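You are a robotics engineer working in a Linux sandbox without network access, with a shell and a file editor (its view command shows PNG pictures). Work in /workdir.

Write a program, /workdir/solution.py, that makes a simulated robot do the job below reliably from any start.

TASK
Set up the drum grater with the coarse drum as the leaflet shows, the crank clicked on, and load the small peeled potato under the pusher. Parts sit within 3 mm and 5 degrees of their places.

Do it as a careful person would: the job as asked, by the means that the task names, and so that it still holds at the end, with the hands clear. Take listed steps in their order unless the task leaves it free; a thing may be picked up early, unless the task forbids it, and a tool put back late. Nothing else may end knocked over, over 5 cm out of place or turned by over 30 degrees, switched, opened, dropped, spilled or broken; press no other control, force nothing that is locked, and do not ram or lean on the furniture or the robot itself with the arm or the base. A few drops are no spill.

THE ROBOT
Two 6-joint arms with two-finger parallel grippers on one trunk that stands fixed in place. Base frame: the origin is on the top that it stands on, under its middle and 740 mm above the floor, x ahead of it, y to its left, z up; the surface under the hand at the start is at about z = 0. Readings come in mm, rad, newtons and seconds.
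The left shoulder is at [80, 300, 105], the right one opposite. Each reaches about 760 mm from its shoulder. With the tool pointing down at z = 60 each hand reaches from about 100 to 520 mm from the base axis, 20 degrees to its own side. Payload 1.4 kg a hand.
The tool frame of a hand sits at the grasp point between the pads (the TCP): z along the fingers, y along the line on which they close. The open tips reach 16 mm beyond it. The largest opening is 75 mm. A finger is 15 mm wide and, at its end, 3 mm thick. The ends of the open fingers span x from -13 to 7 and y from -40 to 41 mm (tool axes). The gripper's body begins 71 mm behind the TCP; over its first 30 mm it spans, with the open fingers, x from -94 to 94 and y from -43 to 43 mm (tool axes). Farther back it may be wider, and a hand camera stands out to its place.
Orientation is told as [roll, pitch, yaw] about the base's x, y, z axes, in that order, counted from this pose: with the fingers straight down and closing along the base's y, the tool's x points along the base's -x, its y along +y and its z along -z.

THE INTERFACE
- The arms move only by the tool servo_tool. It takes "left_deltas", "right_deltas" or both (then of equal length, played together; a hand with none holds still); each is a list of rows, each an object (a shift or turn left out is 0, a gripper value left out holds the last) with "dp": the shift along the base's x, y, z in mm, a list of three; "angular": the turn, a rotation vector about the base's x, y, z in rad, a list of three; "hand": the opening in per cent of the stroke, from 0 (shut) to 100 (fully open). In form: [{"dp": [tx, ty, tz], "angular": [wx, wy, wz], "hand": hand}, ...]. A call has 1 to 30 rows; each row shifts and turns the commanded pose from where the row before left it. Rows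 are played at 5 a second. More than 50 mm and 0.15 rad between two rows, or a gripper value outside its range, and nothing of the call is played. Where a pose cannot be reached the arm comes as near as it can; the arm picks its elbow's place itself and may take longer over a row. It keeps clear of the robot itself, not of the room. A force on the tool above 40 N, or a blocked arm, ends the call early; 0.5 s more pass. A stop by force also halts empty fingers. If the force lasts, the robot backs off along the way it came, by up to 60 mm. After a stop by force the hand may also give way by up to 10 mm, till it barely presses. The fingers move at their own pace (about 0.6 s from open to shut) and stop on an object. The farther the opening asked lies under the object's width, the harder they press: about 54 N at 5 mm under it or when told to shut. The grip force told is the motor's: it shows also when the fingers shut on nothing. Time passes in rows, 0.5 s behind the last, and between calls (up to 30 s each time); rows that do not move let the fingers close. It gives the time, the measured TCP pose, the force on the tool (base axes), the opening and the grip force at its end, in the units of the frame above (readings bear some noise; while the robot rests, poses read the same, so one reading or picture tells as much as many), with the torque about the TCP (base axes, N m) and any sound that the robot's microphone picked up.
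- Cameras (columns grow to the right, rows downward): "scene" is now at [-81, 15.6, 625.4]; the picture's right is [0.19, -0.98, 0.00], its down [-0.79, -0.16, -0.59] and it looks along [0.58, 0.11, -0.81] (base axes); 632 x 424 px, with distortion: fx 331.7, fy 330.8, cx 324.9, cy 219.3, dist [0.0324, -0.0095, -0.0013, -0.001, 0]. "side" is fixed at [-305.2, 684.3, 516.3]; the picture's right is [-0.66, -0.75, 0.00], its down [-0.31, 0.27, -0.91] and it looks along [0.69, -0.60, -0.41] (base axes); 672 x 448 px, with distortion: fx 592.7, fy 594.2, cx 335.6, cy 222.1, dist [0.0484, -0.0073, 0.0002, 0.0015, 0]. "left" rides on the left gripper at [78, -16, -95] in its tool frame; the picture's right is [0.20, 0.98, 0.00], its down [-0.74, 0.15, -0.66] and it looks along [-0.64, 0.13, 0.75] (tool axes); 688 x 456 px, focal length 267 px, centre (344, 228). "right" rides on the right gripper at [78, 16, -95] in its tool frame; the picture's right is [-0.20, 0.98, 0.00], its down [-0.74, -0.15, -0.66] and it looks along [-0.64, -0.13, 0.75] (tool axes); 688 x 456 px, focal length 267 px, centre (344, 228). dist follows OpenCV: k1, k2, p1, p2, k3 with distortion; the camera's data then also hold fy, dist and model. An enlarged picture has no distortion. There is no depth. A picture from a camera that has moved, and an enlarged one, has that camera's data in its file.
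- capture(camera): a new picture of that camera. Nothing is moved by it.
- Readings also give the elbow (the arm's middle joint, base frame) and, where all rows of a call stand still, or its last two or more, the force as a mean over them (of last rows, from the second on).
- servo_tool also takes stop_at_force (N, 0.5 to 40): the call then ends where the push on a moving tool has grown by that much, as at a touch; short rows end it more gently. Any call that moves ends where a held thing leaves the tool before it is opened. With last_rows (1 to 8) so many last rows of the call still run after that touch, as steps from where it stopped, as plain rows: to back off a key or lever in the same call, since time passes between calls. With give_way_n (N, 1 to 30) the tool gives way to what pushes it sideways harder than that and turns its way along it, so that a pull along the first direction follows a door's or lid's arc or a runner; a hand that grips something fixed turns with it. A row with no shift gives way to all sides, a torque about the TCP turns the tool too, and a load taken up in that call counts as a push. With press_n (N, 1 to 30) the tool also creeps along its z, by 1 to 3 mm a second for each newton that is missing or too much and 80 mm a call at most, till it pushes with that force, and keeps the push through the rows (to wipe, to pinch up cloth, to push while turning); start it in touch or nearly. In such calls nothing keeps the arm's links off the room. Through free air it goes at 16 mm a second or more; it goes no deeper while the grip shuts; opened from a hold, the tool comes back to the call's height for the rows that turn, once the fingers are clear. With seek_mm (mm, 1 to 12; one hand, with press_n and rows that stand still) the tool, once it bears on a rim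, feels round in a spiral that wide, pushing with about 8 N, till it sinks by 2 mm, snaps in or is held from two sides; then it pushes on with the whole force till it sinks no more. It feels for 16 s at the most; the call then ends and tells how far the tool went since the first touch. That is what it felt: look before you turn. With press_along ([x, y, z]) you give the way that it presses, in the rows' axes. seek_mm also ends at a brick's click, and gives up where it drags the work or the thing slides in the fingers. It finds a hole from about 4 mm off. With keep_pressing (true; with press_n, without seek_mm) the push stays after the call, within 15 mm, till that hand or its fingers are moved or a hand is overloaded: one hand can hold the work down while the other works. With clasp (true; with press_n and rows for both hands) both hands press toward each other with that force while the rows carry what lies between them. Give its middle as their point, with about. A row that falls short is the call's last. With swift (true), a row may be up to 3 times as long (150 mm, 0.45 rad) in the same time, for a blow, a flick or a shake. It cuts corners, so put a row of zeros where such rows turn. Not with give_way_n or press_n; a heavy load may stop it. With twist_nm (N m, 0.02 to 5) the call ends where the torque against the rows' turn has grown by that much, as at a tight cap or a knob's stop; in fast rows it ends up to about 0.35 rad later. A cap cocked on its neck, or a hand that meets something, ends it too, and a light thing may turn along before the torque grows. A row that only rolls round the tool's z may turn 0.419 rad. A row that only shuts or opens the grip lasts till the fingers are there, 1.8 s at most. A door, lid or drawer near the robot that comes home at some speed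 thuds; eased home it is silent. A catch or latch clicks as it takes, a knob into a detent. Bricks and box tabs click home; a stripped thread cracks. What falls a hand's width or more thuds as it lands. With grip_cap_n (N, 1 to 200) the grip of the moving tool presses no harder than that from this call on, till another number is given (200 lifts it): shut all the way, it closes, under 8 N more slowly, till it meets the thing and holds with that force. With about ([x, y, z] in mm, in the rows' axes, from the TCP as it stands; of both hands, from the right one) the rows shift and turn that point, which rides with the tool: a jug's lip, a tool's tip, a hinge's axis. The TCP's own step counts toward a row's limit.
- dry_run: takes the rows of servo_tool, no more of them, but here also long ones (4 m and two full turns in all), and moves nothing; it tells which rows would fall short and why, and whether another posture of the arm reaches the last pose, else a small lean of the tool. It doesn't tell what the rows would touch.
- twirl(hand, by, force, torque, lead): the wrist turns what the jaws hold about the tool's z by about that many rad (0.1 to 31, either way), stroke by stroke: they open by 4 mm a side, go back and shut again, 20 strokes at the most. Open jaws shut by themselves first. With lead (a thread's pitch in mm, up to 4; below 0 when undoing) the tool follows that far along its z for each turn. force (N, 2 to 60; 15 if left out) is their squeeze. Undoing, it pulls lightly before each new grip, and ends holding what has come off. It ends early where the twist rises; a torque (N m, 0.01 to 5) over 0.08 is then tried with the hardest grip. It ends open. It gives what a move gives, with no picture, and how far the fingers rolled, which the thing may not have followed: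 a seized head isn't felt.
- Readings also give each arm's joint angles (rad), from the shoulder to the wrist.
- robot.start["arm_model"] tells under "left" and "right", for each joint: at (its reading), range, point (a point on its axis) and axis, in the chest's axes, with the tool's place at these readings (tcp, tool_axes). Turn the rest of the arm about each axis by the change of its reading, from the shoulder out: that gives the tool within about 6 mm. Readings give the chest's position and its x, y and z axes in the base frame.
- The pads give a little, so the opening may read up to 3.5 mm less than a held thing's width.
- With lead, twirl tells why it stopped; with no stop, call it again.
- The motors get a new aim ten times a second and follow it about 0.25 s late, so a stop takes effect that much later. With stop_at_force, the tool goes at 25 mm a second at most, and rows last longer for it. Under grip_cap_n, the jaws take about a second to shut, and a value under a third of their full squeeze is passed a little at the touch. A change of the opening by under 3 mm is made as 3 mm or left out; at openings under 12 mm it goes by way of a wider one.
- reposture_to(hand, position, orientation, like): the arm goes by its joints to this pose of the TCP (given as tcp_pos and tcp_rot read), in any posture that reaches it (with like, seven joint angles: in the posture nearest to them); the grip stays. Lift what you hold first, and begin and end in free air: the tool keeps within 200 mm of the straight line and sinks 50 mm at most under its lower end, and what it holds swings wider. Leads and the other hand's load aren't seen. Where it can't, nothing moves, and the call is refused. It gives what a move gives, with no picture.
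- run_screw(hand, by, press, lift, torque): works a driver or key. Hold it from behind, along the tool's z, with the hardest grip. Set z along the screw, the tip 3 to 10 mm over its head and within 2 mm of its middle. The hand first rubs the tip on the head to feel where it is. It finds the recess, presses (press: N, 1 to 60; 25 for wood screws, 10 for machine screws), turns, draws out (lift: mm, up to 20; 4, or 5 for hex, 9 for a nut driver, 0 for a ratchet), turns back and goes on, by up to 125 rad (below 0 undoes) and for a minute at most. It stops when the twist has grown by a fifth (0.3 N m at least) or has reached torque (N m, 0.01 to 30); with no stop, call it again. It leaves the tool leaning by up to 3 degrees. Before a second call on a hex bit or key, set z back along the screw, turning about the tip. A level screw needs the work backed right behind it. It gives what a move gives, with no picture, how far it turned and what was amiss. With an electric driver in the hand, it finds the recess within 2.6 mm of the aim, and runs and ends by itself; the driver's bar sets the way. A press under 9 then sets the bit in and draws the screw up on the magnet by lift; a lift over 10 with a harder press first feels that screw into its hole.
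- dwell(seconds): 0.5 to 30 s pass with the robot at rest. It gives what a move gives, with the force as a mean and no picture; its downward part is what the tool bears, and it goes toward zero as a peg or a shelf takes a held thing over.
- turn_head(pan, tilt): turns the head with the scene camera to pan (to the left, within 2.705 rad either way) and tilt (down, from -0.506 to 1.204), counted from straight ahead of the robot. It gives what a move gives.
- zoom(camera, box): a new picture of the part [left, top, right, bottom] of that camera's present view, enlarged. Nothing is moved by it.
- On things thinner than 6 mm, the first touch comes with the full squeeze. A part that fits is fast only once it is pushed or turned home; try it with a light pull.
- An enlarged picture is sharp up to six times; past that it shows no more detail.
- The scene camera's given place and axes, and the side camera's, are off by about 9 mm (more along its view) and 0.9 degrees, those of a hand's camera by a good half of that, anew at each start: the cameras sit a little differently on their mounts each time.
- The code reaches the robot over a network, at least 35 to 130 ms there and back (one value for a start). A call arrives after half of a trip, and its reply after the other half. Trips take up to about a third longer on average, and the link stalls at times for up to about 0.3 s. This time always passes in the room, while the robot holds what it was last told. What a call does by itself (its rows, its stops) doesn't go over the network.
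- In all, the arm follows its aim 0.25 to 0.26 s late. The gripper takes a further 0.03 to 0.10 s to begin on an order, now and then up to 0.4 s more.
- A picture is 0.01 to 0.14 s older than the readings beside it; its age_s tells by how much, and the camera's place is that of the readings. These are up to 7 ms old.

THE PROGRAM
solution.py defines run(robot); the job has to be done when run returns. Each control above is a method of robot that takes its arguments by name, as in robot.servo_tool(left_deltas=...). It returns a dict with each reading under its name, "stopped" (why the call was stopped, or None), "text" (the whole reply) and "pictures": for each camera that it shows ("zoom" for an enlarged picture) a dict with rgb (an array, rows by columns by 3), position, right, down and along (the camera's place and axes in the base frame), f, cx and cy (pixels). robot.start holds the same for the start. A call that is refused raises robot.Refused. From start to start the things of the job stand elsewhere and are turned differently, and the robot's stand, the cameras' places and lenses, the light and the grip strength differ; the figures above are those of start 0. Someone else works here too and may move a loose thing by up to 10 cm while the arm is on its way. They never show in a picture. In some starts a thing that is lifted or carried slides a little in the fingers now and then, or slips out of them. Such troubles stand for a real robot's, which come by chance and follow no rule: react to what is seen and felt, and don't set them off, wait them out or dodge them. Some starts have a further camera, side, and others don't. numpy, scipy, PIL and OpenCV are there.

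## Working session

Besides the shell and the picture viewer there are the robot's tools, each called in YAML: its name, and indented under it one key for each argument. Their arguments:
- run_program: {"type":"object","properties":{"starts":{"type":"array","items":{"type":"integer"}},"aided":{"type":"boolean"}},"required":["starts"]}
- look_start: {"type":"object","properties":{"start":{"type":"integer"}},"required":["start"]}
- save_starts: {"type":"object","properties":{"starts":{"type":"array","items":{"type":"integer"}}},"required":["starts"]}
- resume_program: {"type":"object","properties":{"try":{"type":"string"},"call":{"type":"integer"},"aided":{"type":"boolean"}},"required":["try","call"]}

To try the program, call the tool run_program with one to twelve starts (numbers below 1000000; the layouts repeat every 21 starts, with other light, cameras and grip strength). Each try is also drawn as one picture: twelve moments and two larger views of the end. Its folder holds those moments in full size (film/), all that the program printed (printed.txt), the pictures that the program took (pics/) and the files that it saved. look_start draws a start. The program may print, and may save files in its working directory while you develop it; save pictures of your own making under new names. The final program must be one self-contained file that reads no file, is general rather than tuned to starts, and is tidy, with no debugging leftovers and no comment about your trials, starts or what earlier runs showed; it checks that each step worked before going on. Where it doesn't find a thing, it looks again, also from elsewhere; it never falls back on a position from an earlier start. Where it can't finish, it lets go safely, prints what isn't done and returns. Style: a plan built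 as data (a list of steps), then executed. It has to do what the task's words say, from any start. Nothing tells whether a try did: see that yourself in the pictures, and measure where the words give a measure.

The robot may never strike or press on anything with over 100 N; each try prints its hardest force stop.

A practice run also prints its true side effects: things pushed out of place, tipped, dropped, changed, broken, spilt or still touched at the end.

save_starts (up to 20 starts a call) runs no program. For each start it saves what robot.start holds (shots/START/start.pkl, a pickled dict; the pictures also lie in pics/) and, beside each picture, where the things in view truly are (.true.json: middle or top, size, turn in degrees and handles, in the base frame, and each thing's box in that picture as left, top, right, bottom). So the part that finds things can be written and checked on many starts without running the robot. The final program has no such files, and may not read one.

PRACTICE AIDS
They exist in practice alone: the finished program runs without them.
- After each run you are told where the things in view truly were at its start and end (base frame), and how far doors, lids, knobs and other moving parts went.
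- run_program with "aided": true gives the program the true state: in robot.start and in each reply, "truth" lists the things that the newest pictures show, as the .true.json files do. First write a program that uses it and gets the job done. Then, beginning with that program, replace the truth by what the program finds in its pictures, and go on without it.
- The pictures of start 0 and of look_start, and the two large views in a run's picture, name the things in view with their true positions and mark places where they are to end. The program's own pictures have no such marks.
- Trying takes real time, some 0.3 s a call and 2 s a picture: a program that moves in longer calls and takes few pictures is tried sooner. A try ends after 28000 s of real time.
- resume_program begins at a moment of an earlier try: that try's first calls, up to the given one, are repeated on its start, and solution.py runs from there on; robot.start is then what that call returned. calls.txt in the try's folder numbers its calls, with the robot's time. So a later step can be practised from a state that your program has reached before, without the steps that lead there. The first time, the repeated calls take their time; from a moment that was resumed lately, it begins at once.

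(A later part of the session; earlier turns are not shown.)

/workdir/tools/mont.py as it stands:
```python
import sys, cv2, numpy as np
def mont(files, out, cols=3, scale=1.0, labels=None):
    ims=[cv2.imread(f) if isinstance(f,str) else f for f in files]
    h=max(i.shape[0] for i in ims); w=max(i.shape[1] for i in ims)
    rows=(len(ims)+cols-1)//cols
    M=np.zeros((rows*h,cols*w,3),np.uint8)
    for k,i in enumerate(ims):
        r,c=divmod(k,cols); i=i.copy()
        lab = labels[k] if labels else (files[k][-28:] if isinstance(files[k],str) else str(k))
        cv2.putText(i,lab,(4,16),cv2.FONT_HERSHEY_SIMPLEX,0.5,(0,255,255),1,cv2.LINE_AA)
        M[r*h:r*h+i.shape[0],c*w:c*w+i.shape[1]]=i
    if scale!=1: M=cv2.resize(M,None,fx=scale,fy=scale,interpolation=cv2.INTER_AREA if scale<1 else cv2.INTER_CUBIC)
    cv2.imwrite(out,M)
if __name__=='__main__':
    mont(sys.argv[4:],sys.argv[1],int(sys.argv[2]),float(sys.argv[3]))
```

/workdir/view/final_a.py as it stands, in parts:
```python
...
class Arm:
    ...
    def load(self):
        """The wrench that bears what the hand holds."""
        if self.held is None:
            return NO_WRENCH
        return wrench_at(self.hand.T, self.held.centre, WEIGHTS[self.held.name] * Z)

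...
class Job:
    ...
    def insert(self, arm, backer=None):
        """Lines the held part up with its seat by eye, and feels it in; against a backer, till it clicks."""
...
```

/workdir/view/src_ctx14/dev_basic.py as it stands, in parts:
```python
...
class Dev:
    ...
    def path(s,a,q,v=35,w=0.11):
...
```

run_program:
  starts: [76,77,78,79,80]

```text
start 76: the program ran to its end; ended at 1281 s after 925 calls; force stops 0; side effects: none; picture: runs/043_start76/film.png
truly, at the start (base frame, mm): drum grater base middle [374.0, 30.0, 52.0], turned -19.0 degrees; small steel bowl middle [406.0, 346.0, 35.0], turned -90.0 degrees; grater housing middle [401.0, -176.0, 88.0], turned -37.0 degrees; locking pin middle [282.0, -166.0, 31.0], turned -88.0 degrees; coarse grating drum middle [303.0, 216.0, 41.0], turned 90.0 degrees; small peeled potato middle [222.0, 329.0, 21.0], turned -122.0 degrees; potato pusher middle [448.0, -340.0, 47.0], turned -57.0 degrees; grater crank middle [296.0, -290.0, 21.0], turned -2.0 degrees; fine grating drum middle [408.0, 216.0, 41.0], turned 90.0 degrees; drum board middle [358.0, 274.0, 12.0], turned -90.0 degrees; housing board middle [351.0, -233.0, 13.0], turned -92.0 degrees; drum grater leaflet middle [616.0, 283.0, 133.0], turned -93.0 degrees; sev press leaflet middle [607.0, -173.0, 133.0], turned -90.0 degrees; orange napkin middle [324.0, 519.0, 17.0], its own corners [[425.0, 587.0, 1.0], [378.0, 512.0, 1.0], [258.0, 430.0, 1.0], [213.0, 533.0, 1.0]], 28% lying open
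truly, at the end (base frame, mm): drum grater base middle [327.0, 36.0, 52.0], turned -91.0 degrees; small steel bowl middle [328.0, 71.0, 38.0], turned -61.0 degrees; grater housing middle [326.0, -9.0, 158.0], turned -91.0 degrees; locking pin middle [321.0, -10.0, 91.0], turned -91.0 degrees; coarse grating drum middle [326.0, -13.0, 141.0], turned 180.0 degrees; small peeled potato middle [328.0, -8.0, 188.0], turned -116.0 degrees; potato pusher middle [328.0, -11.0, 246.0], turned -91.0 degrees; grater crank middle [325.0, -78.0, 115.0], turned -158.0 degrees; orange napkin middle [324.0, 519.0, 17.0], its own corners [[425.0, 587.0, 1.0], [378.0, 512.0, 1.0], [258.0, 430.0, 1.0], [213.0, 533.0, 1.0]], 28% lying open
Trouble: a move ended early: stopped in row 9 (left hand): the held thing left the tool; the commanded pose is now the measured one.
Trouble: the housing is turned otherwise than it seemed.
Trouble: the housing is turned otherwise than it seemed.
Trouble: the housing is not where it was.
Trouble: the housing is not where it was.
Trouble: the housing is not where it was.

start 77: the program ran to its end; ended at 1126 s after 927 calls; force stops 0; side effects: none; picture: runs/043_start77/film.png
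truly, at the start (base frame, mm): drum grater base middle [357.0, 35.0, 52.0], turned 25.0 degrees; small steel bowl middle [406.0, 346.0, 35.0], turned -90.0 degrees; grater housing middle [442.0, -171.0, 88.0], turned -174.0 degrees; locking pin middle [292.0, -139.0, 31.0], turned -89.0 degrees; coarse grating drum middle [303.0, 216.0, 41.0], turned 90.0 degrees; small peeled potato middle [312.0, 331.0, 31.0], turned 126.0 degrees; potato pusher middle [398.0, -316.0, 47.0], turned 83.0 degrees; grater crank middle [304.0, -263.0, 21.0], turned -3.0 degrees; fine grating drum middle [408.0, 216.0, 41.0], turned 90.0 degrees; drum board middle [358.0, 274.0, 12.0], turned -90.0 degrees; housing board middle [360.0, -207.0, 13.0], turned -93.0 degrees; drum grater leaflet middle [605.0, 280.0, 133.0], turned -90.0 degrees; sev press leaflet middle [607.0, -173.0, 133.0], turned -90.0 degrees; orange napkin middle [324.0, 519.0, 17.0], its own corners [[425.0, 587.0, 1.0], [378.0, 512.0, 1.0], [258.0, 430.0, 1.0], [213.0, 533.0, 1.0]], 28% lying open
truly, at the end (base frame, mm): drum grater base middle [327.0, 36.0, 52.0], turned -90.0 degrees; small steel bowl middle [329.0, 72.0, 38.0], turned -75.0 degrees; grater housing middle [327.0, -8.0, 158.0], turned -92.0 degrees; locking pin middle [322.0, -9.0, 91.0], turned -92.0 degrees; coarse grating drum middle [327.0, -11.0, 141.0], turned 178.0 degrees; small peeled potato middle [330.0, -12.0, 188.0], turned 97.0 degrees; potato pusher middle [329.0, -7.0, 246.0], turned 88.0 degrees; grater crank middle [324.0, -77.0, 115.0], turned -174.0 degrees; orange napkin middle [324.0, 519.0, 17.0], its own corners [[425.0, 587.0, 1.0], [378.0, 512.0, 1.0], [258.0, 430.0, 1.0], [213.0, 533.0, 1.0]], 28% lying open

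start 78: the program ran to its end; ended at 1396 s after 1223 calls; force stops 0; side effects: none; picture: runs/043_start78/film.png
truly, at the start (base frame, mm): drum grater base middle [242.0, -130.0, 52.0], turned -77.0 degrees; small steel bowl middle [356.0, 196.0, 35.0], turned -89.0 degrees; grater housing middle [373.0, -128.0, 41.0], turned -89.0 degrees; locking pin middle [240.0, -312.0, 31.0], turned -87.0 degrees; coarse grating drum middle [254.0, 65.0, 41.0], turned 91.0 degrees; small peeled potato middle [140.0, 76.0, 20.0], turned -95.0 degrees; potato pusher middle [408.0, -533.0, 41.0], turned 11.0 degrees; grater crank middle [256.0, -435.0, 21.0], turned -1.0 degrees; sev press leaflet middle [557.0, -323.0, 133.0], turned -90.0 degrees; housing board middle [310.0, -377.0, 13.0], turned -91.0 degrees; orange napkin middle [274.0, 369.0, 17.0], its own corners [[375.0, 437.0, 1.0], [328.0, 362.0, 1.0], [208.0, 280.0, 1.0], [163.0, 383.0, 1.0]], 28% lying open; drum grater leaflet middle [558.0, 187.0, 133.0], turned -94.0 degrees; drum board middle [309.0, 123.0, 12.0], turned -89.0 degrees; fine grating drum middle [359.0, 66.0, 41.0], turned 91.0 degrees
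truly, at the end (base frame, mm): drum grater base middle [248.0, -129.0, 52.0], turned -89.0 degrees; small steel bowl middle [249.0, -93.0, 38.0], turned -105.0 degrees; grater housing middle [250.0, -173.0, 158.0], turned -89.0 degrees; locking pin middle [245.0, -174.0, 91.0], turned -90.0 degrees; coarse grating drum middle [250.0, -177.0, 141.0], turned -178.0 degrees; small peeled potato middle [250.0, -177.0, 188.0], turned -163.0 degrees; potato pusher middle [248.0, -173.0, 246.0], turned 91.0 degrees; grater crank middle [251.0, -243.0, 116.0], turned -42.0 degrees; orange napkin middle [274.0, 369.0, 17.0], its own corners [[375.0, 437.0, 1.0], [328.0, 362.0, 1.0], [208.0, 280.0, 1.0], [163.0, 383.0, 1.0]], 28% lying open; housing board middle [310.0, -377.0, 13.0], turned -91.0 degrees
Trouble: the housing lies otherwise than it seemed.
Trouble: the pin lies askew in the fingers.
Trouble: the pin lies askew in the fingers.
Trouble: the right arm finds no free way.

start 79: the program ran to its end; ended at 1272 s after 1049 calls; force stops 0; side effects: none; picture: runs/043_start79/film.png
truly, at the start (base frame, mm): drum grater base middle [268.0, -128.0, 52.0], turned -90.0 degrees; small steel bowl middle [337.0, 193.0, 35.0], turned -90.0 degrees; grater housing middle [388.0, -185.0, 78.0], turned -63.0 degrees; locking pin middle [237.0, -315.0, 31.0], turned -87.0 degrees; coarse grating drum middle [234.0, 64.0, 41.0], turned 90.0 degrees; small peeled potato middle [221.0, 182.0, 31.0], turned 32.0 degrees; potato pusher middle [405.0, -282.0, 47.0], turned 6.0 degrees; grater crank middle [254.0, -438.0, 21.0], turned 0.0 degrees; sev press leaflet middle [557.0, -323.0, 133.0], turned -90.0 degrees; housing board middle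 [308.0, -380.0, 13.0], turned -90.0 degrees; orange napkin middle [274.0, 369.0, 17.0], its own corners [[375.0, 437.0, 1.0], [328.0, 362.0, 1.0], [208.0, 282.0, 1.0], [163.0, 383.0, 1.0]], 28% lying open; drum grater leaflet middle [544.0, 161.0, 133.0], turned -91.0 degrees; drum board middle [289.0, 122.0, 12.0], turned -90.0 degrees; fine grating drum middle [339.0, 64.0, 41.0], turned 90.0 degrees
truly, at the end (base frame, mm): drum grater base middle [268.0, -128.0, 52.0], turned -90.0 degrees; small steel bowl middle [268.0, -94.0, 38.0], turned -94.0 degrees; grater housing middle [268.0, -172.0, 158.0], turned -89.0 degrees; locking pin middle [263.0, -173.0, 91.0], turned -89.0 degrees; coarse grating drum middle [268.0, -176.0, 141.0], turned -179.0 degrees; potato pusher middle [269.0, -172.0, 245.0], turned -89.0 degrees; grater crank middle [269.0, -242.0, 116.0], turned -121.0 degrees; orange napkin middle [274.0, 369.0, 17.0], its own corners [[375.0, 437.0, 1.0], [328.0, 362.0, 1.0], [208.0, 281.0, 1.0], [163.0, 383.0, 1.0]], 28% lying open; housing board middle [308.0, -380.0, 13.0], turned -90.0 degrees
truly, parts that move: window handle turns from 0 (shut) to 90 (open) degrees: 0 at the start, 0 to 0 on the way, 0 at the end
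Trouble: the crank is not where it was.

start 80: the program ran to its end; ended at 1107 s after 858 calls; force stops 0; side effects: none; picture: runs/043_start80/film.png
truly, at the start (base frame, mm): drum grater base middle [244.0, 33.0, 52.0], turned -100.0 degrees; small steel bowl middle [406.0, 346.0, 35.0], turned -90.0 degrees; grater housing middle [437.0, -154.0, 88.0], turned -89.0 degrees; locking pin middle [294.0, -166.0, 31.0], turned -85.0 degrees; coarse grating drum middle [303.0, 216.0, 41.0], turned 90.0 degrees; small peeled potato middle [260.0, 344.0, 31.0], turned 137.0 degrees; potato pusher middle [439.0, -383.0, 42.0], turned -162.0 degrees; grater crank middle [314.0, -288.0, 21.0], turned 1.0 degrees; fine grating drum middle [408.0, 216.0, 41.0], turned 90.0 degrees; drum board middle [358.0, 274.0, 12.0], turned -90.0 degrees; housing board middle [367.0, -229.0, 13.0], turned -89.0 degrees; drum grater leaflet middle [604.0, 329.0, 133.0], turned -87.0 degrees; sev press leaflet middle [607.0, -173.0, 133.0], turned -90.0 degrees; orange napkin middle [324.0, 519.0, 17.0], its own corners [[425.0, 587.0, 1.0], [378.0, 512.0, 1.0], [258.0, 430.0, 1.0], [213.0, 533.0, 1.0]], 28% lying open
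truly, at the end (base frame, mm): drum grater base middle [280.0, 30.0, 52.0], turned -90.0 degrees; small steel bowl middle [282.0, 65.0, 38.0], turned -80.0 degrees; grater housing middle [280.0, -14.0, 158.0], turned -89.0 degrees; locking pin middle [275.0, -15.0, 91.0], turned -90.0 degrees; coarse grating drum middle [280.0, -18.0, 141.0], turned -178.0 degrees; small peeled potato middle [279.0, -14.0, 189.0], turned 50.0 degrees; potato pusher middle [279.0, -14.0, 246.0], turned 91.0 degrees; grater crank middle [281.0, -83.0, 115.0], turned -17.0 degrees; orange napkin middle [324.0, 519.0, 17.0], its own corners [[425.0, 587.0, 1.0], [378.0, 512.0, 1.0], [258.0, 430.0, 1.0], [213.0, 533.0, 1.0]], 28% lying open
Trouble: a move ended early: stopped in row 5 (right hand): the held thing left the tool; the commanded pose is now the measured one.
```

```bash
cd /workdir; for s in 76 77 78 79 80; do echo == $s; grep -h -o "heard: [a-z, ]*" runs/043_start$s/calls.txt | sort | uniq -c; cat runs/043_start$s/printed.txt; done; head -5 runs/043_start76/calls.txt; ls runs/043_start76 runs/043_start76/film
```

```text
== 76
Trouble: a move ended early: stopped in row 9 (left hand): the held thing left the tool; the commanded pose is now the measured one.
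Trouble: the housing is turned otherwise than it seemed.
Trouble: the housing is turned otherwise than it seemed.
Trouble: the housing is not where it was.
Trouble: the housing is not where it was.
Trouble: the housing is not where it was.
== 77
== 78
Trouble: the housing lies otherwise than it seemed.
Trouble: the pin lies askew in the fingers.
Trouble: the pin lies askew in the fingers.
Trouble: the right arm finds no free way.
== 79
Trouble: the crank is not where it was.
== 80
Trouble: a move ended early: stopped in row 5 (right hand): the held thing left the tool; the commanded pose is now the measured one.
1 1.1 s turn_head
2 1.2 s capture
3 1.3 s capture
4 1.4 s capture
5 3.6 s servo_tool
runs/043_start76:
calls.txt
film
film.png
pics
printed.txt
solution.py

runs/043_start76/film:
00_0s.png
01_70s.png
02_115s.png
03_176s.png
04_251s.png
05_419s.png
06_617s.png
07_763s.png
08_871s.png
09_991s.png
10_1169s.png
11_1281s.png
```

View /workdir/runs/043_start79/film.png

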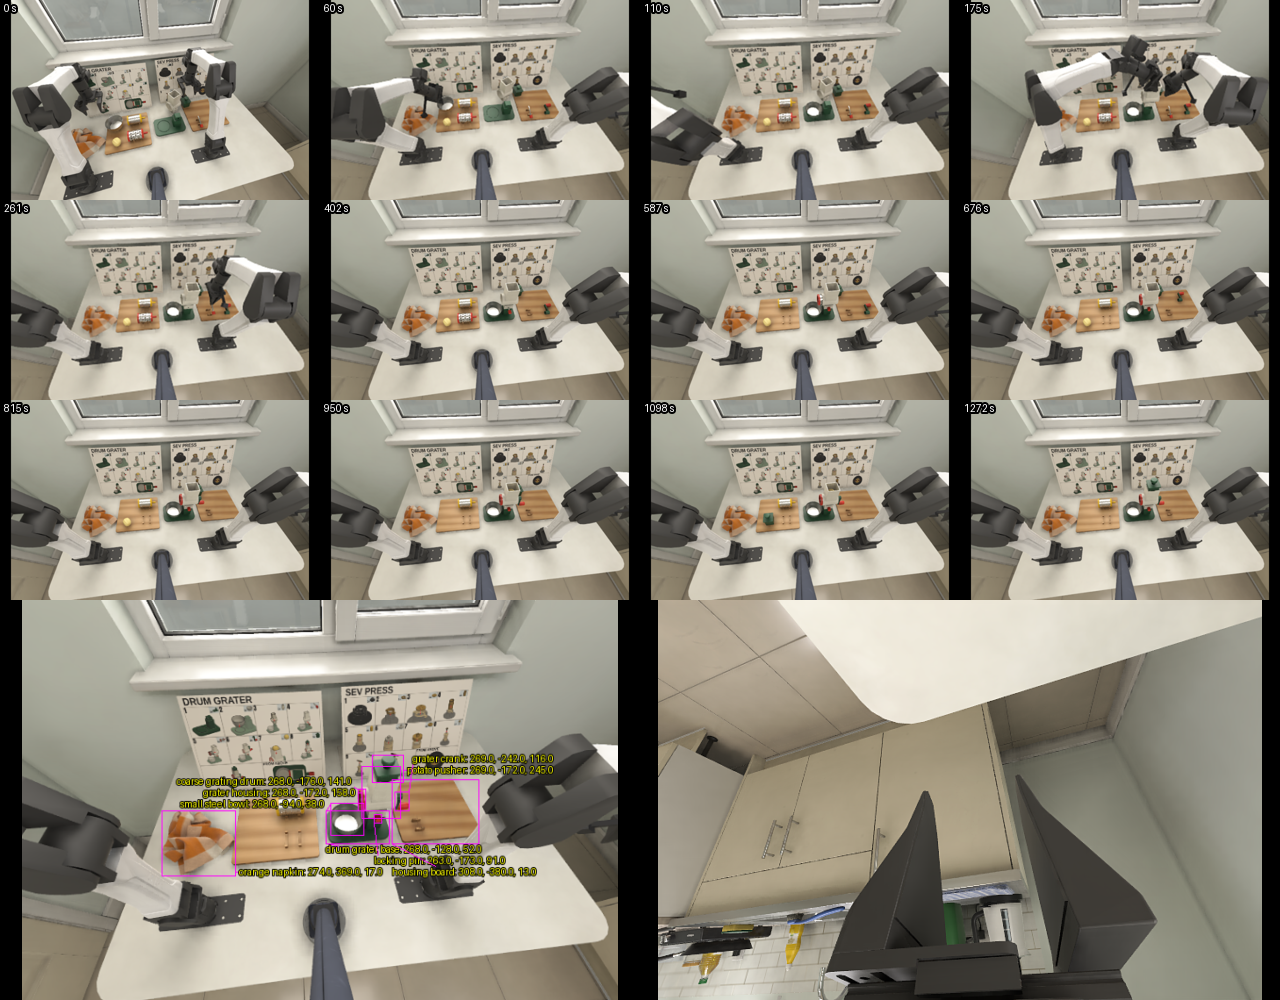

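```bash
cd /workdir; export OMP_NUM_THREADS=1; python - <<'EOF'
import glob,json,cv2,sys
sys.path.insert(0,'tools')
from mont import mont
run='043_start79'
calls=[l.split() for l in open('runs/%s/calls.txt'%run) if l[0].isdigit()]
files=sorted([f for f in glob.glob('runs/%s/pics/*.png'%run) if '/000_' not in f],key=lambda f:int(f.split('/')[-1].split('_')[0]))
P=[(float(c[1]),f) for c,f in zip([c for c in calls if c[3] in('capture','zoom')],files)]
sel=[(t,f) for t,f in P if 880<t<950 and json.load(open(f[:-3]+'json'))['position'][2]<560]
print(sel[-6:])
mont([cv2.imread(f) for t,f in sel[-6:]],'view/a.jpg',3,0.6,[str(t) for t,f in sel[-6:]])
EOF
```

```text
[(910.1, 'runs/043_start79/pics/792_zoom.png'), (918.4, 'runs/043_start79/pics/797_zoom.png'), (922.4, 'runs/043_start79/pics/802_zoom.png'), (929.0, 'runs/043_start79/pics/811_zoom.png'), (941.8, 'runs/043_start79/pics/818_zoom.png'), (942.6, 'runs/043_start79/pics/819_zoom.png')]
```

View /workdir/view/a.jpg

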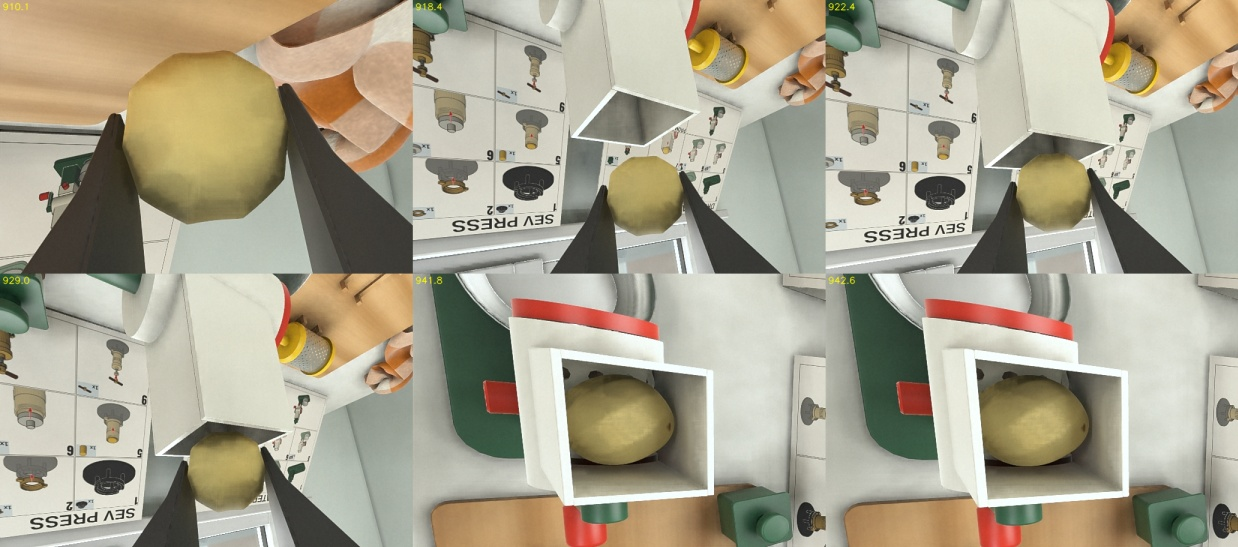

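run_program:
  starts: [81,82,83,84,85]

```text
start 81: the program ran to its end; ended at 1084 s after 854 calls; force stops 0; side effects: none; picture: runs/044_start81/film.png
truly, at the start (base frame, mm): drum grater base middle [166.0, -128.0, 52.0], turned 151.0 degrees; small steel bowl middle [308.0, 186.0, 35.0], turned -94.0 degrees; grater housing middle [283.0, -350.0, 88.0], turned -174.0 degrees; locking pin middle [180.0, -312.0, 31.0], turned -87.0 degrees; coarse grating drum middle [197.0, 63.0, 41.0], turned 87.0 degrees; small peeled potato middle [88.0, 157.0, 20.0], turned -108.0 degrees; potato pusher middle [325.0, -485.0, 47.0], turned 8.0 degrees; grater crank middle [196.0, -435.0, 21.0], turned 0.0 degrees; drum grater leaflet middle [514.0, 174.0, 133.0], turned -94.0 degrees; orange napkin middle [224.0, 369.0, 17.0], its own corners [[325.0, 437.0, 1.0], [278.0, 362.0, 1.0], [158.0, 281.0, 1.0], [113.0, 383.0, 1.0]], 28% lying open; drum board middle [255.0, 117.0, 12.0], turned -94.0 degrees; fine grating drum middle [301.0, 56.0, 41.0], turned 87.0 degrees; housing board middle [250.0, -377.0, 13.0], turned -90.0 degrees; sev press leaflet middle [507.0, -323.0, 133.0], turned -90.0 degrees
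truly, at the end (base frame, mm): drum grater base middle [274.0, -130.0, 52.0], turned -87.0 degrees; small steel bowl middle [273.0, -95.0, 38.0], turned -56.0 degrees; grater housing middle [277.0, -174.0, 158.0], turned -87.0 degrees; locking pin middle [272.0, -176.0, 91.0], turned -86.0 degrees; coarse grating drum middle [277.0, -178.0, 141.0], turned -176.0 degrees; small peeled potato middle [276.0, -178.0, 187.0], turned 165.0 degrees; potato pusher middle [277.0, -174.0, 245.0], turned 93.0 degrees; grater crank middle [279.0, -244.0, 116.0], turned -165.0 degrees; orange napkin middle [224.0, 369.0, 17.0], its own corners [[325.0, 437.0, 1.0], [278.0, 362.0, 1.0], [158.0, 281.0, 1.0], [113.0, 383.0, 1.0]], 28% lying open; housing board middle [250.0, -377.0, 13.0], turned -90.0 degrees
truly, parts that move: window handle turns from 0 (shut) to 90 (open) degrees: 0 at the start, 0 to 0 on the way, 0 at the end

start 82: the program ran to its end; ended at 1292 s after 1068 calls; force stops 0; side effects: none; picture: runs/044_start82/film.png
truly, at the start (base frame, mm): drum grater base middle [356.0, 29.0, 52.0], turned -177.0 degrees; small steel bowl middle [381.0, 346.0, 35.0], turned -89.0 degrees; grater housing middle [414.0, -137.0, 88.0], turned 23.0 degrees; locking pin middle [296.0, -167.0, 31.0], turned -85.0 degrees; coarse grating drum middle [280.0, 215.0, 41.0], turned 91.0 degrees; small peeled potato middle [271.0, 342.0, 31.0], turned -69.0 degrees; potato pusher middle [419.0, -324.0, 47.0], turned 164.0 degrees; grater crank middle [317.0, -289.0, 21.0], turned 2.0 degrees; fine grating drum middle [385.0, 217.0, 41.0], turned 91.0 degrees; drum board middle [334.0, 273.0, 12.0], turned -89.0 degrees; housing board middle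 [369.0, -229.0, 13.0], turned -88.0 degrees; drum grater leaflet middle [583.0, 308.0, 133.0], turned -88.0 degrees; sev press leaflet middle [607.0, -173.0, 133.0], turned -90.0 degrees; orange napkin middle [324.0, 519.0, 17.0], its own corners [[425.0, 587.0, 1.0], [378.0, 512.0, 1.0], [258.0, 431.0, 1.0], [213.0, 533.0, 1.0]], 28% lying open
truly, at the end (base frame, mm): drum grater base middle [321.0, 25.0, 52.0], turned -90.0 degrees; small steel bowl middle [322.0, 61.0, 38.0], turned -47.0 degrees; grater housing middle [321.0, -19.0, 158.0], turned -89.0 degrees; locking pin middle [316.0, -20.0, 91.0], turned -90.0 degrees; coarse grating drum middle [321.0, -23.0, 141.0], turned -178.0 degrees; small peeled potato middle [323.0, -22.0, 188.0], turned -83.0 degrees; potato pusher middle [322.0, -20.0, 246.0], turned -89.0 degrees; grater crank middle [323.0, -89.0, 115.0], turned -6.0 degrees; orange napkin middle [324.0, 519.0, 17.0], its own corners [[425.0, 587.0, 1.0], [378.0, 512.0, 1.0], [258.0, 431.0, 1.0], [213.0, 533.0, 1.0]], 28% lying open

start 83: the program ran to its end; ended at 1136 s after 928 calls; force stops 0; side effects: none; picture: runs/044_start83/film.png
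truly, at the start (base frame, mm): drum grater base middle [322.0, -148.0, 52.0], turned -175.0 degrees; small steel bowl middle [353.0, 189.0, 34.0], turned -91.0 degrees; grater housing middle [395.0, -311.0, 88.0], turned -103.0 degrees; locking pin middle [248.0, -325.0, 31.0], turned -86.0 degrees; coarse grating drum middle [247.0, 62.0, 41.0], turned 45.0 degrees; small peeled potato middle [169.0, 160.0, 21.0], turned -109.0 degrees; potato pusher middle [380.0, -484.0, 47.0], turned -61.0 degrees; grater crank middle [266.0, -448.0, 21.0], turned 0.0 degrees; orange napkin middle [274.0, 369.0, 17.0], its own corners [[375.0, 436.0, 1.0], [328.0, 362.0, 1.0], [208.0, 280.0, 1.0], [163.0, 383.0, 1.0]], 28% lying open; drum grater leaflet middle [540.0, 173.0, 133.0], turned -90.0 degrees; drum board middle [303.0, 118.0, 12.0], turned -91.0 degrees; fine grating drum middle [352.0, 59.0, 41.0], turned 45.0 degrees; housing board middle [319.0, -389.0, 13.0], turned -90.0 degrees
truly, at the end (base frame, mm): drum grater base middle [320.0, -132.0, 52.0], turned -89.0 degrees; small steel bowl middle [321.0, -96.0, 38.0], turned -42.0 degrees; grater housing middle [320.0, -176.0, 158.0], turned -87.0 degrees; locking pin middle [316.0, -177.0, 91.0], turned -87.0 degrees; coarse grating drum middle [321.0, -180.0, 141.0], turned -176.0 degrees; potato pusher middle [319.0, -175.0, 246.0], turned -87.0 degrees; grater crank middle [325.0, -245.0, 115.0], turned -4.0 degrees; orange napkin middle [274.0, 369.0, 17.0], its own corners [[375.0, 436.0, 1.0], [328.0, 362.0, 1.0], [208.0, 280.0, 1.0], [163.0, 383.0, 1.0]], 28% lying open; housing board middle [319.0, -389.0, 13.0], turned -90.0 degrees
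Trouble: the crank is not where it was.

start 84: the program ran to its end; ended at 1171 s after 881 calls; force stops 0; side effects: none; picture: runs/044_start84/film.png
truly, at the start (base frame, mm): drum grater base middle [289.0, 38.0, 52.0], turned 10.0 degrees; small steel bowl middle [406.0, 346.0, 35.0], turned -90.0 degrees; grater housing middle [433.0, -146.0, 88.0], turned -128.0 degrees; locking pin middle [282.0, -155.0, 31.0], turned -79.0 degrees; coarse grating drum middle [303.0, 216.0, 41.0], turned 91.0 degrees; small peeled potato middle [190.0, 336.0, 20.0], turned 83.0 degrees; potato pusher middle [398.0, -300.0, 47.0], turned -83.0 degrees; grater crank middle [315.0, -275.0, 21.0], turned 7.0 degrees; fine grating drum middle [408.0, 216.0, 41.0], turned 91.0 degrees; drum board middle [358.0, 274.0, 12.0], turned -90.0 degrees; housing board middle [361.0, -211.0, 13.0], turned -83.0 degrees; drum grater leaflet middle [602.0, 294.0, 133.0], turned -93.0 degrees; sev press leaflet middle [607.0, -173.0, 133.0], turned -90.0 degrees; orange napkin middle [324.0, 519.0, 17.0], its own corners [[425.0, 587.0, 1.0], [378.0, 512.0, 1.0], [258.0, 430.0, 1.0], [213.0, 533.0, 1.0]], 28% lying open
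truly, at the end (base frame, mm): drum grater base middle [275.0, 33.0, 52.0], turned -91.0 degrees; small steel bowl middle [276.0, 68.0, 38.0], turned -92.0 degrees; grater housing middle [274.0, -11.0, 158.0], turned -90.0 degrees; locking pin middle [268.0, -12.0, 91.0], turned -90.0 degrees; coarse grating drum middle [274.0, -15.0, 141.0], turned -179.0 degrees; small peeled potato middle [272.0, -14.0, 188.0], turned 68.0 degrees; potato pusher middle [272.0, -11.0, 247.0], turned -90.0 degrees; grater crank middle [272.0, -80.0, 116.0], turned -173.0 degrees; orange napkin middle [324.0, 519.0, 17.0], its own corners [[425.0, 587.0, 1.0], [378.0, 512.0, 1.0], [258.0, 430.0, 1.0], [213.0, 533.0, 1.0]], 28% lying open
truly, parts that move: window handle turns from 0 (shut) to 90 (open) degrees: 0 at the start, 0 to 0 on the way, 0 at the end

start 85: the program ran to its end; ended at 1366 s after 1117 calls; force stops 0; side effects: none; picture: runs/044_start85/film.png
truly, at the start (base frame, mm): drum grater base middle [211.0, -136.0, 52.0], turned -21.0 degrees; small steel bowl middle [356.0, 196.0, 35.0], turned -90.0 degrees; grater housing middle [376.0, -324.0, 88.0], turned -78.0 degrees; locking pin middle [231.0, -310.0, 31.0], turned -88.0 degrees; coarse grating drum middle [253.0, 66.0, 41.0], turned 90.0 degrees; small peeled potato middle [173.0, 69.0, 23.0], turned -172.0 degrees; potato pusher middle [354.0, -474.0, 47.0], turned -118.0 degrees; grater crank middle [244.0, -433.0, 21.0], turned -2.0 degrees; orange napkin middle [274.0, 369.0, 17.0], its own corners [[375.0, 437.0, 1.0], [328.0, 362.0, 1.0], [208.0, 280.0, 1.0], [163.0, 383.0, 1.0]], 28% lying open; drum grater leaflet middle [549.0, 140.0, 133.0], turned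 -89.0 degrees; drum board middle [308.0, 124.0, 12.0], turned -90.0 degrees; fine grating drum middle [358.0, 66.0, 41.0], turned 90.0 degrees; housing board middle [300.0, -376.0, 13.0], turned -92.0 degrees
truly, at the end (base frame, mm): drum grater base middle [327.0, -122.0, 52.0], turned -91.0 degrees; small steel bowl middle [328.0, -87.0, 38.0], turned -66.0 degrees; grater housing middle [326.0, -166.0, 158.0], turned -89.0 degrees; locking pin middle [321.0, -167.0, 91.0], turned -90.0 degrees; coarse grating drum middle [326.0, -170.0, 141.0], turned -179.0 degrees; small peeled potato middle [326.0, -166.0, 188.0], turned 122.0 degrees; potato pusher middle [324.0, -167.0, 246.0], turned 91.0 degrees; grater crank middle [327.0, -236.0, 115.0], turned -20.0 degrees; orange napkin middle [274.0, 369.0, 17.0], its own corners [[375.0, 437.0, 1.0], [328.0, 362.0, 1.0], [208.0, 280.0, 1.0], [163.0, 383.0, 1.0]], 28% lying open; housing board middle [300.0, -376.0, 13.0], turned -92.0 degrees
Trouble: a move ended early: stopped in row 5 (left hand): the arm was blocked; the commanded pose is now the measured one.
Trouble: the base is not where it was.
Trouble: a move ended early: stopped in row 10 (right hand): the held thing left the tool; the commanded pose is now the measured one.
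Trouble: a move ended early: stopped in row 12 (right hand): the held thing left the tool; the commanded pose is now the measured one.
```

```bash
cd /workdir; export OMP_NUM_THREADS=1; cmp solution.py view/final_a.py && echo same; cat > tools/t59.py <<'EOF'
import glob,json,cv2,sys
from mont import mont
def pics(run):
    calls=[l.split() for l in open('/workdir/runs/%s/calls.txt'%run) if l[0].isdigit()]
    files=sorted([f for f in glob.glob('/workdir/runs/%s/pics/*.png'%run) if '/000_' not in f],key=lambda f:int(f.split('/')[-1].split('_')[0]))
    return [(int(c[0]),float(c[1]),f) for c,f in zip([c for c in calls if c[3] in('capture','zoom')],files)]
if __name__=='__main__':
    ims=[];lab=[]
    for run in sys.argv[1:]:
        H=[(n,t,f,json.load(open(f[:-3]+'json'))) for n,t,f in pics(run)]
        H=[h for h in H if 330<h[3]['position'][2]<560 and h[3]['along'][2]<-0.85 and h[1]>600]
        print(run,[(n,t) for n,t,_,_ in H][-8:])
        pair=[b for a,b in zip(H,H[1:]) if b[0]==a[0]+1]
        ims.append(cv2.imread(pair[-1][2])); lab.append('%s %ds'%(run[4:],pair[-1][1]))
    mont(ims,'/workdir/view/a.jpg',3,0.6,lab)
EOF
cd tools; python t59.py 044_start83 044_start85 044_start81; sed -n 1,140p ../runs/044_start85/calls.txt | awk '{printf "%s:%s:%s ", $1,$2,substr($4,1,2)} END {print ""}'; grep -v -E '^[0-9]+ [0-9.]+ s [a-z_]+$' ../runs/044_start85/calls.txt | head
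```

```text
same
044_start83 []
1:1.2:tu 2:1.2:ca 3:1.4:ca 4:1.5:ca 5:3.7:se 6:8.7:se 7:9.8:se 8:9.9:zo 9:10.1:zo 10:11.6:se 11:11.7:zo 12:11.8:zo 13:13.2:se 14:13.3:zo 15:13.4:zo 16:13.5:ca 17:13.6:zo 18:13.7:zo 19:13.7:zo 20:13.8:zo 21:13.9:zo 22:13.9:zo 23:14.0:zo 24:14.1:zo 25:14.2:zo 26:45.7:se 27:48.2:se 28:54.8:se 29:56.5:se 30:59.1:se 31:59.2:zo 32:59.2:zo 33:60.0:zo 34:60.0:zo 35:61.7:se 36:62.4:se 37:63.2:se 38:64.0:se 39:64.7:se 40:65.5:se 41:65.5:zo 42:65.6:zo 43:69.0:se 44:69.8:se 45:70.6:se 46:71.5:se 47:72.3:se 48:73.1:se 49:73.8:se 50:74.7:se 51:75.5:se 52:76.2:se 53:76.3:zo 54:76.4:zo 55:77.5:se 56:78.2:se 57:79.0:se 58:79.8:se 59:80.5:se 60:81.3:se 61:81.4:zo 62:81.4:zo 63:83.3:se 64:84.2:se 65:85.4:se 66:86.8:se 67:88.2:se 68:89.5:se 69:90.7:se 70:91.9:se 71:92.8:se 72:93.8:se 73:95.9:se 74:96.8:se 75:98.2:se 76:104.6:se 77:107.0:se 78:113.6:se 79:115.8:se 80:118.4:se 81:118.5:ca 82:118.5:zo 83:118.6:zo 84:118.7:zo 85:118.8:zo 86:118.8:zo 87:118.9:zo 88:119.0:zo 89:119.0:zo 90:119.1:zo 91:123.6:se 92:126.8:se 93:133.5:se 94:136.3:se 95:140.5:se 96:140.5:zo 97:140.6:zo 98:142.7:se 99:143.9:se 100:144.9:se 101:148.0:se 102:154.6:se 103:156.6:se 104:158.3:se 105:158.4:ca 106:158.5:zo 107:158.6:zo 108:158.6:zo 109:158.7:zo 110:158.8:zo 111:158.8:zo 112:158.9:zo 113:159.0:zo 114:159.0:zo 115:165.4:se 116:169.1:se 117:173.5:se 118:175.9:se 119:175.9:zo 120:176.2:zo 121:176.6:zo 122:176.7:zo 123:178.5:se 124:179.3:se 125:180.0:se 126:180.8:se 127:181.6:se 128:182.4:se 129:183.2:se 130:183.3:zo 131:183.4:zo 132:187.1:se 133:187.9:se 134:188.7:se 135:189.5:se 136:190.3:se 137:190.4:zo 138:190.5:zo 139:192.1:se 140:193.1:se Traceback (most recent call last):
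  File "/workdir/tools/t59.py", line 14, in <module>
    ims.append(cv2.imread(pair[-1][2])); lab.append('%s %ds'%(run[4:],pair[-1][1]))
                          ~~~~^^^^
IndexError: list index out of range
```

View /workdir/view/a.jpg

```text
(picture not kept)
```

View /workdir/runs/044_start85/film.png

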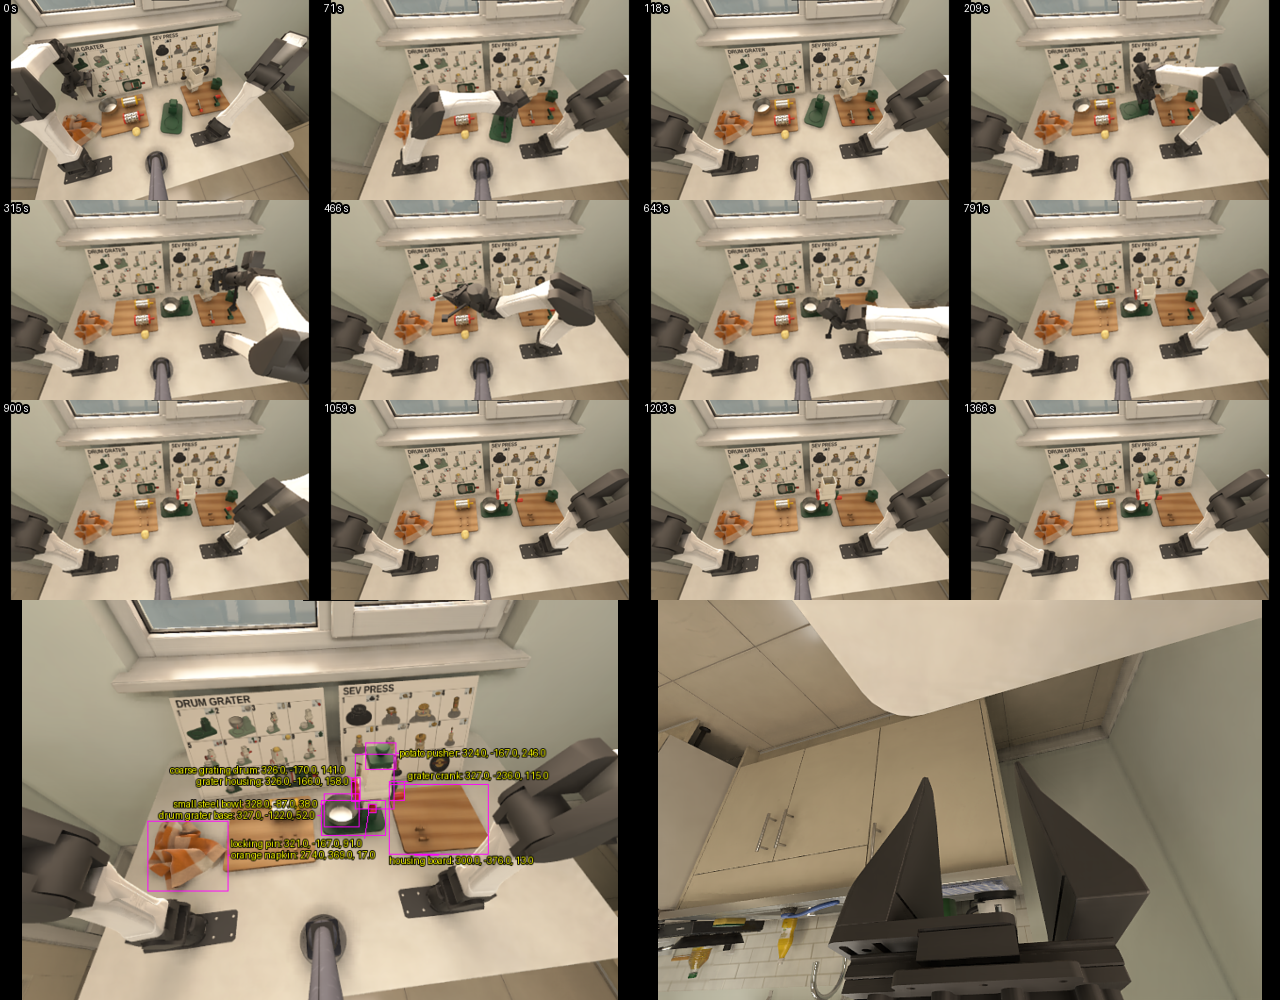

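```bash
cd /workdir/tools; export OMP_NUM_THREADS=1; cat > t60.py <<'EOF'
from t59 import *
import numpy as np
P=pics('044_start83'); H=[(n,t,f,json.load(open(f[:-3]+'json'))) for n,t,f in P]
H=[h for h in H if h[3]['position'][2]<560 and h[1]>800]
pair=[b for a,b in zip(H,H[1:]) if b[0]==a[0]+1 and np.allclose(a[3]['position'],b[3]['position'],atol=1)]
print([(n,t,np.round(d['position'])) for n,t,f,d in pair])
ims=[cv2.imread(pair[-1][2])]; lab=['83 %ds'%pair[-1][1]]
for n,t,f in pics('044_start85'):
    if n in (16,61,62,81,96,97,105,119): ims.append(cv2.imread(f)); lab.append('85 call %d %ds'%(n,t))
mont([cv2.resize(i,(660,440)) for i in ims],'/workdir/view/a.jpg',3,0.8,lab)
EOF
python t60.py; grep -h "blocked" ../runs/*/printed.txt ../runs/*/log.txt 2>/dev/null | cut -c1-150 | sort | uniq -c | head -20; grep -l "blocked" ../runs/*/log.txt
```

```text
[(804, 992.9, array([ 300., -223.,  440.]))]
      1   . <<482 stops so far: 1 | stopped in row 14 (right hand): the arm was blocked; the commanded pose is now the measured one>>
      1   [482 745s 768r] TROUBLE a move ended early: stopped in row 14 (right hand): the arm was blocked; the commanded pose is now the measured one
      1 Trouble: a move ended early: stopped in row 14 (right hand): the arm was blocked; the commanded pose is now the measured one.
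      1 Trouble: a move ended early: stopped in row 5 (left hand): the arm was blocked; the commanded pose is now the measured one.
../runs/024_start1/log.txt
```

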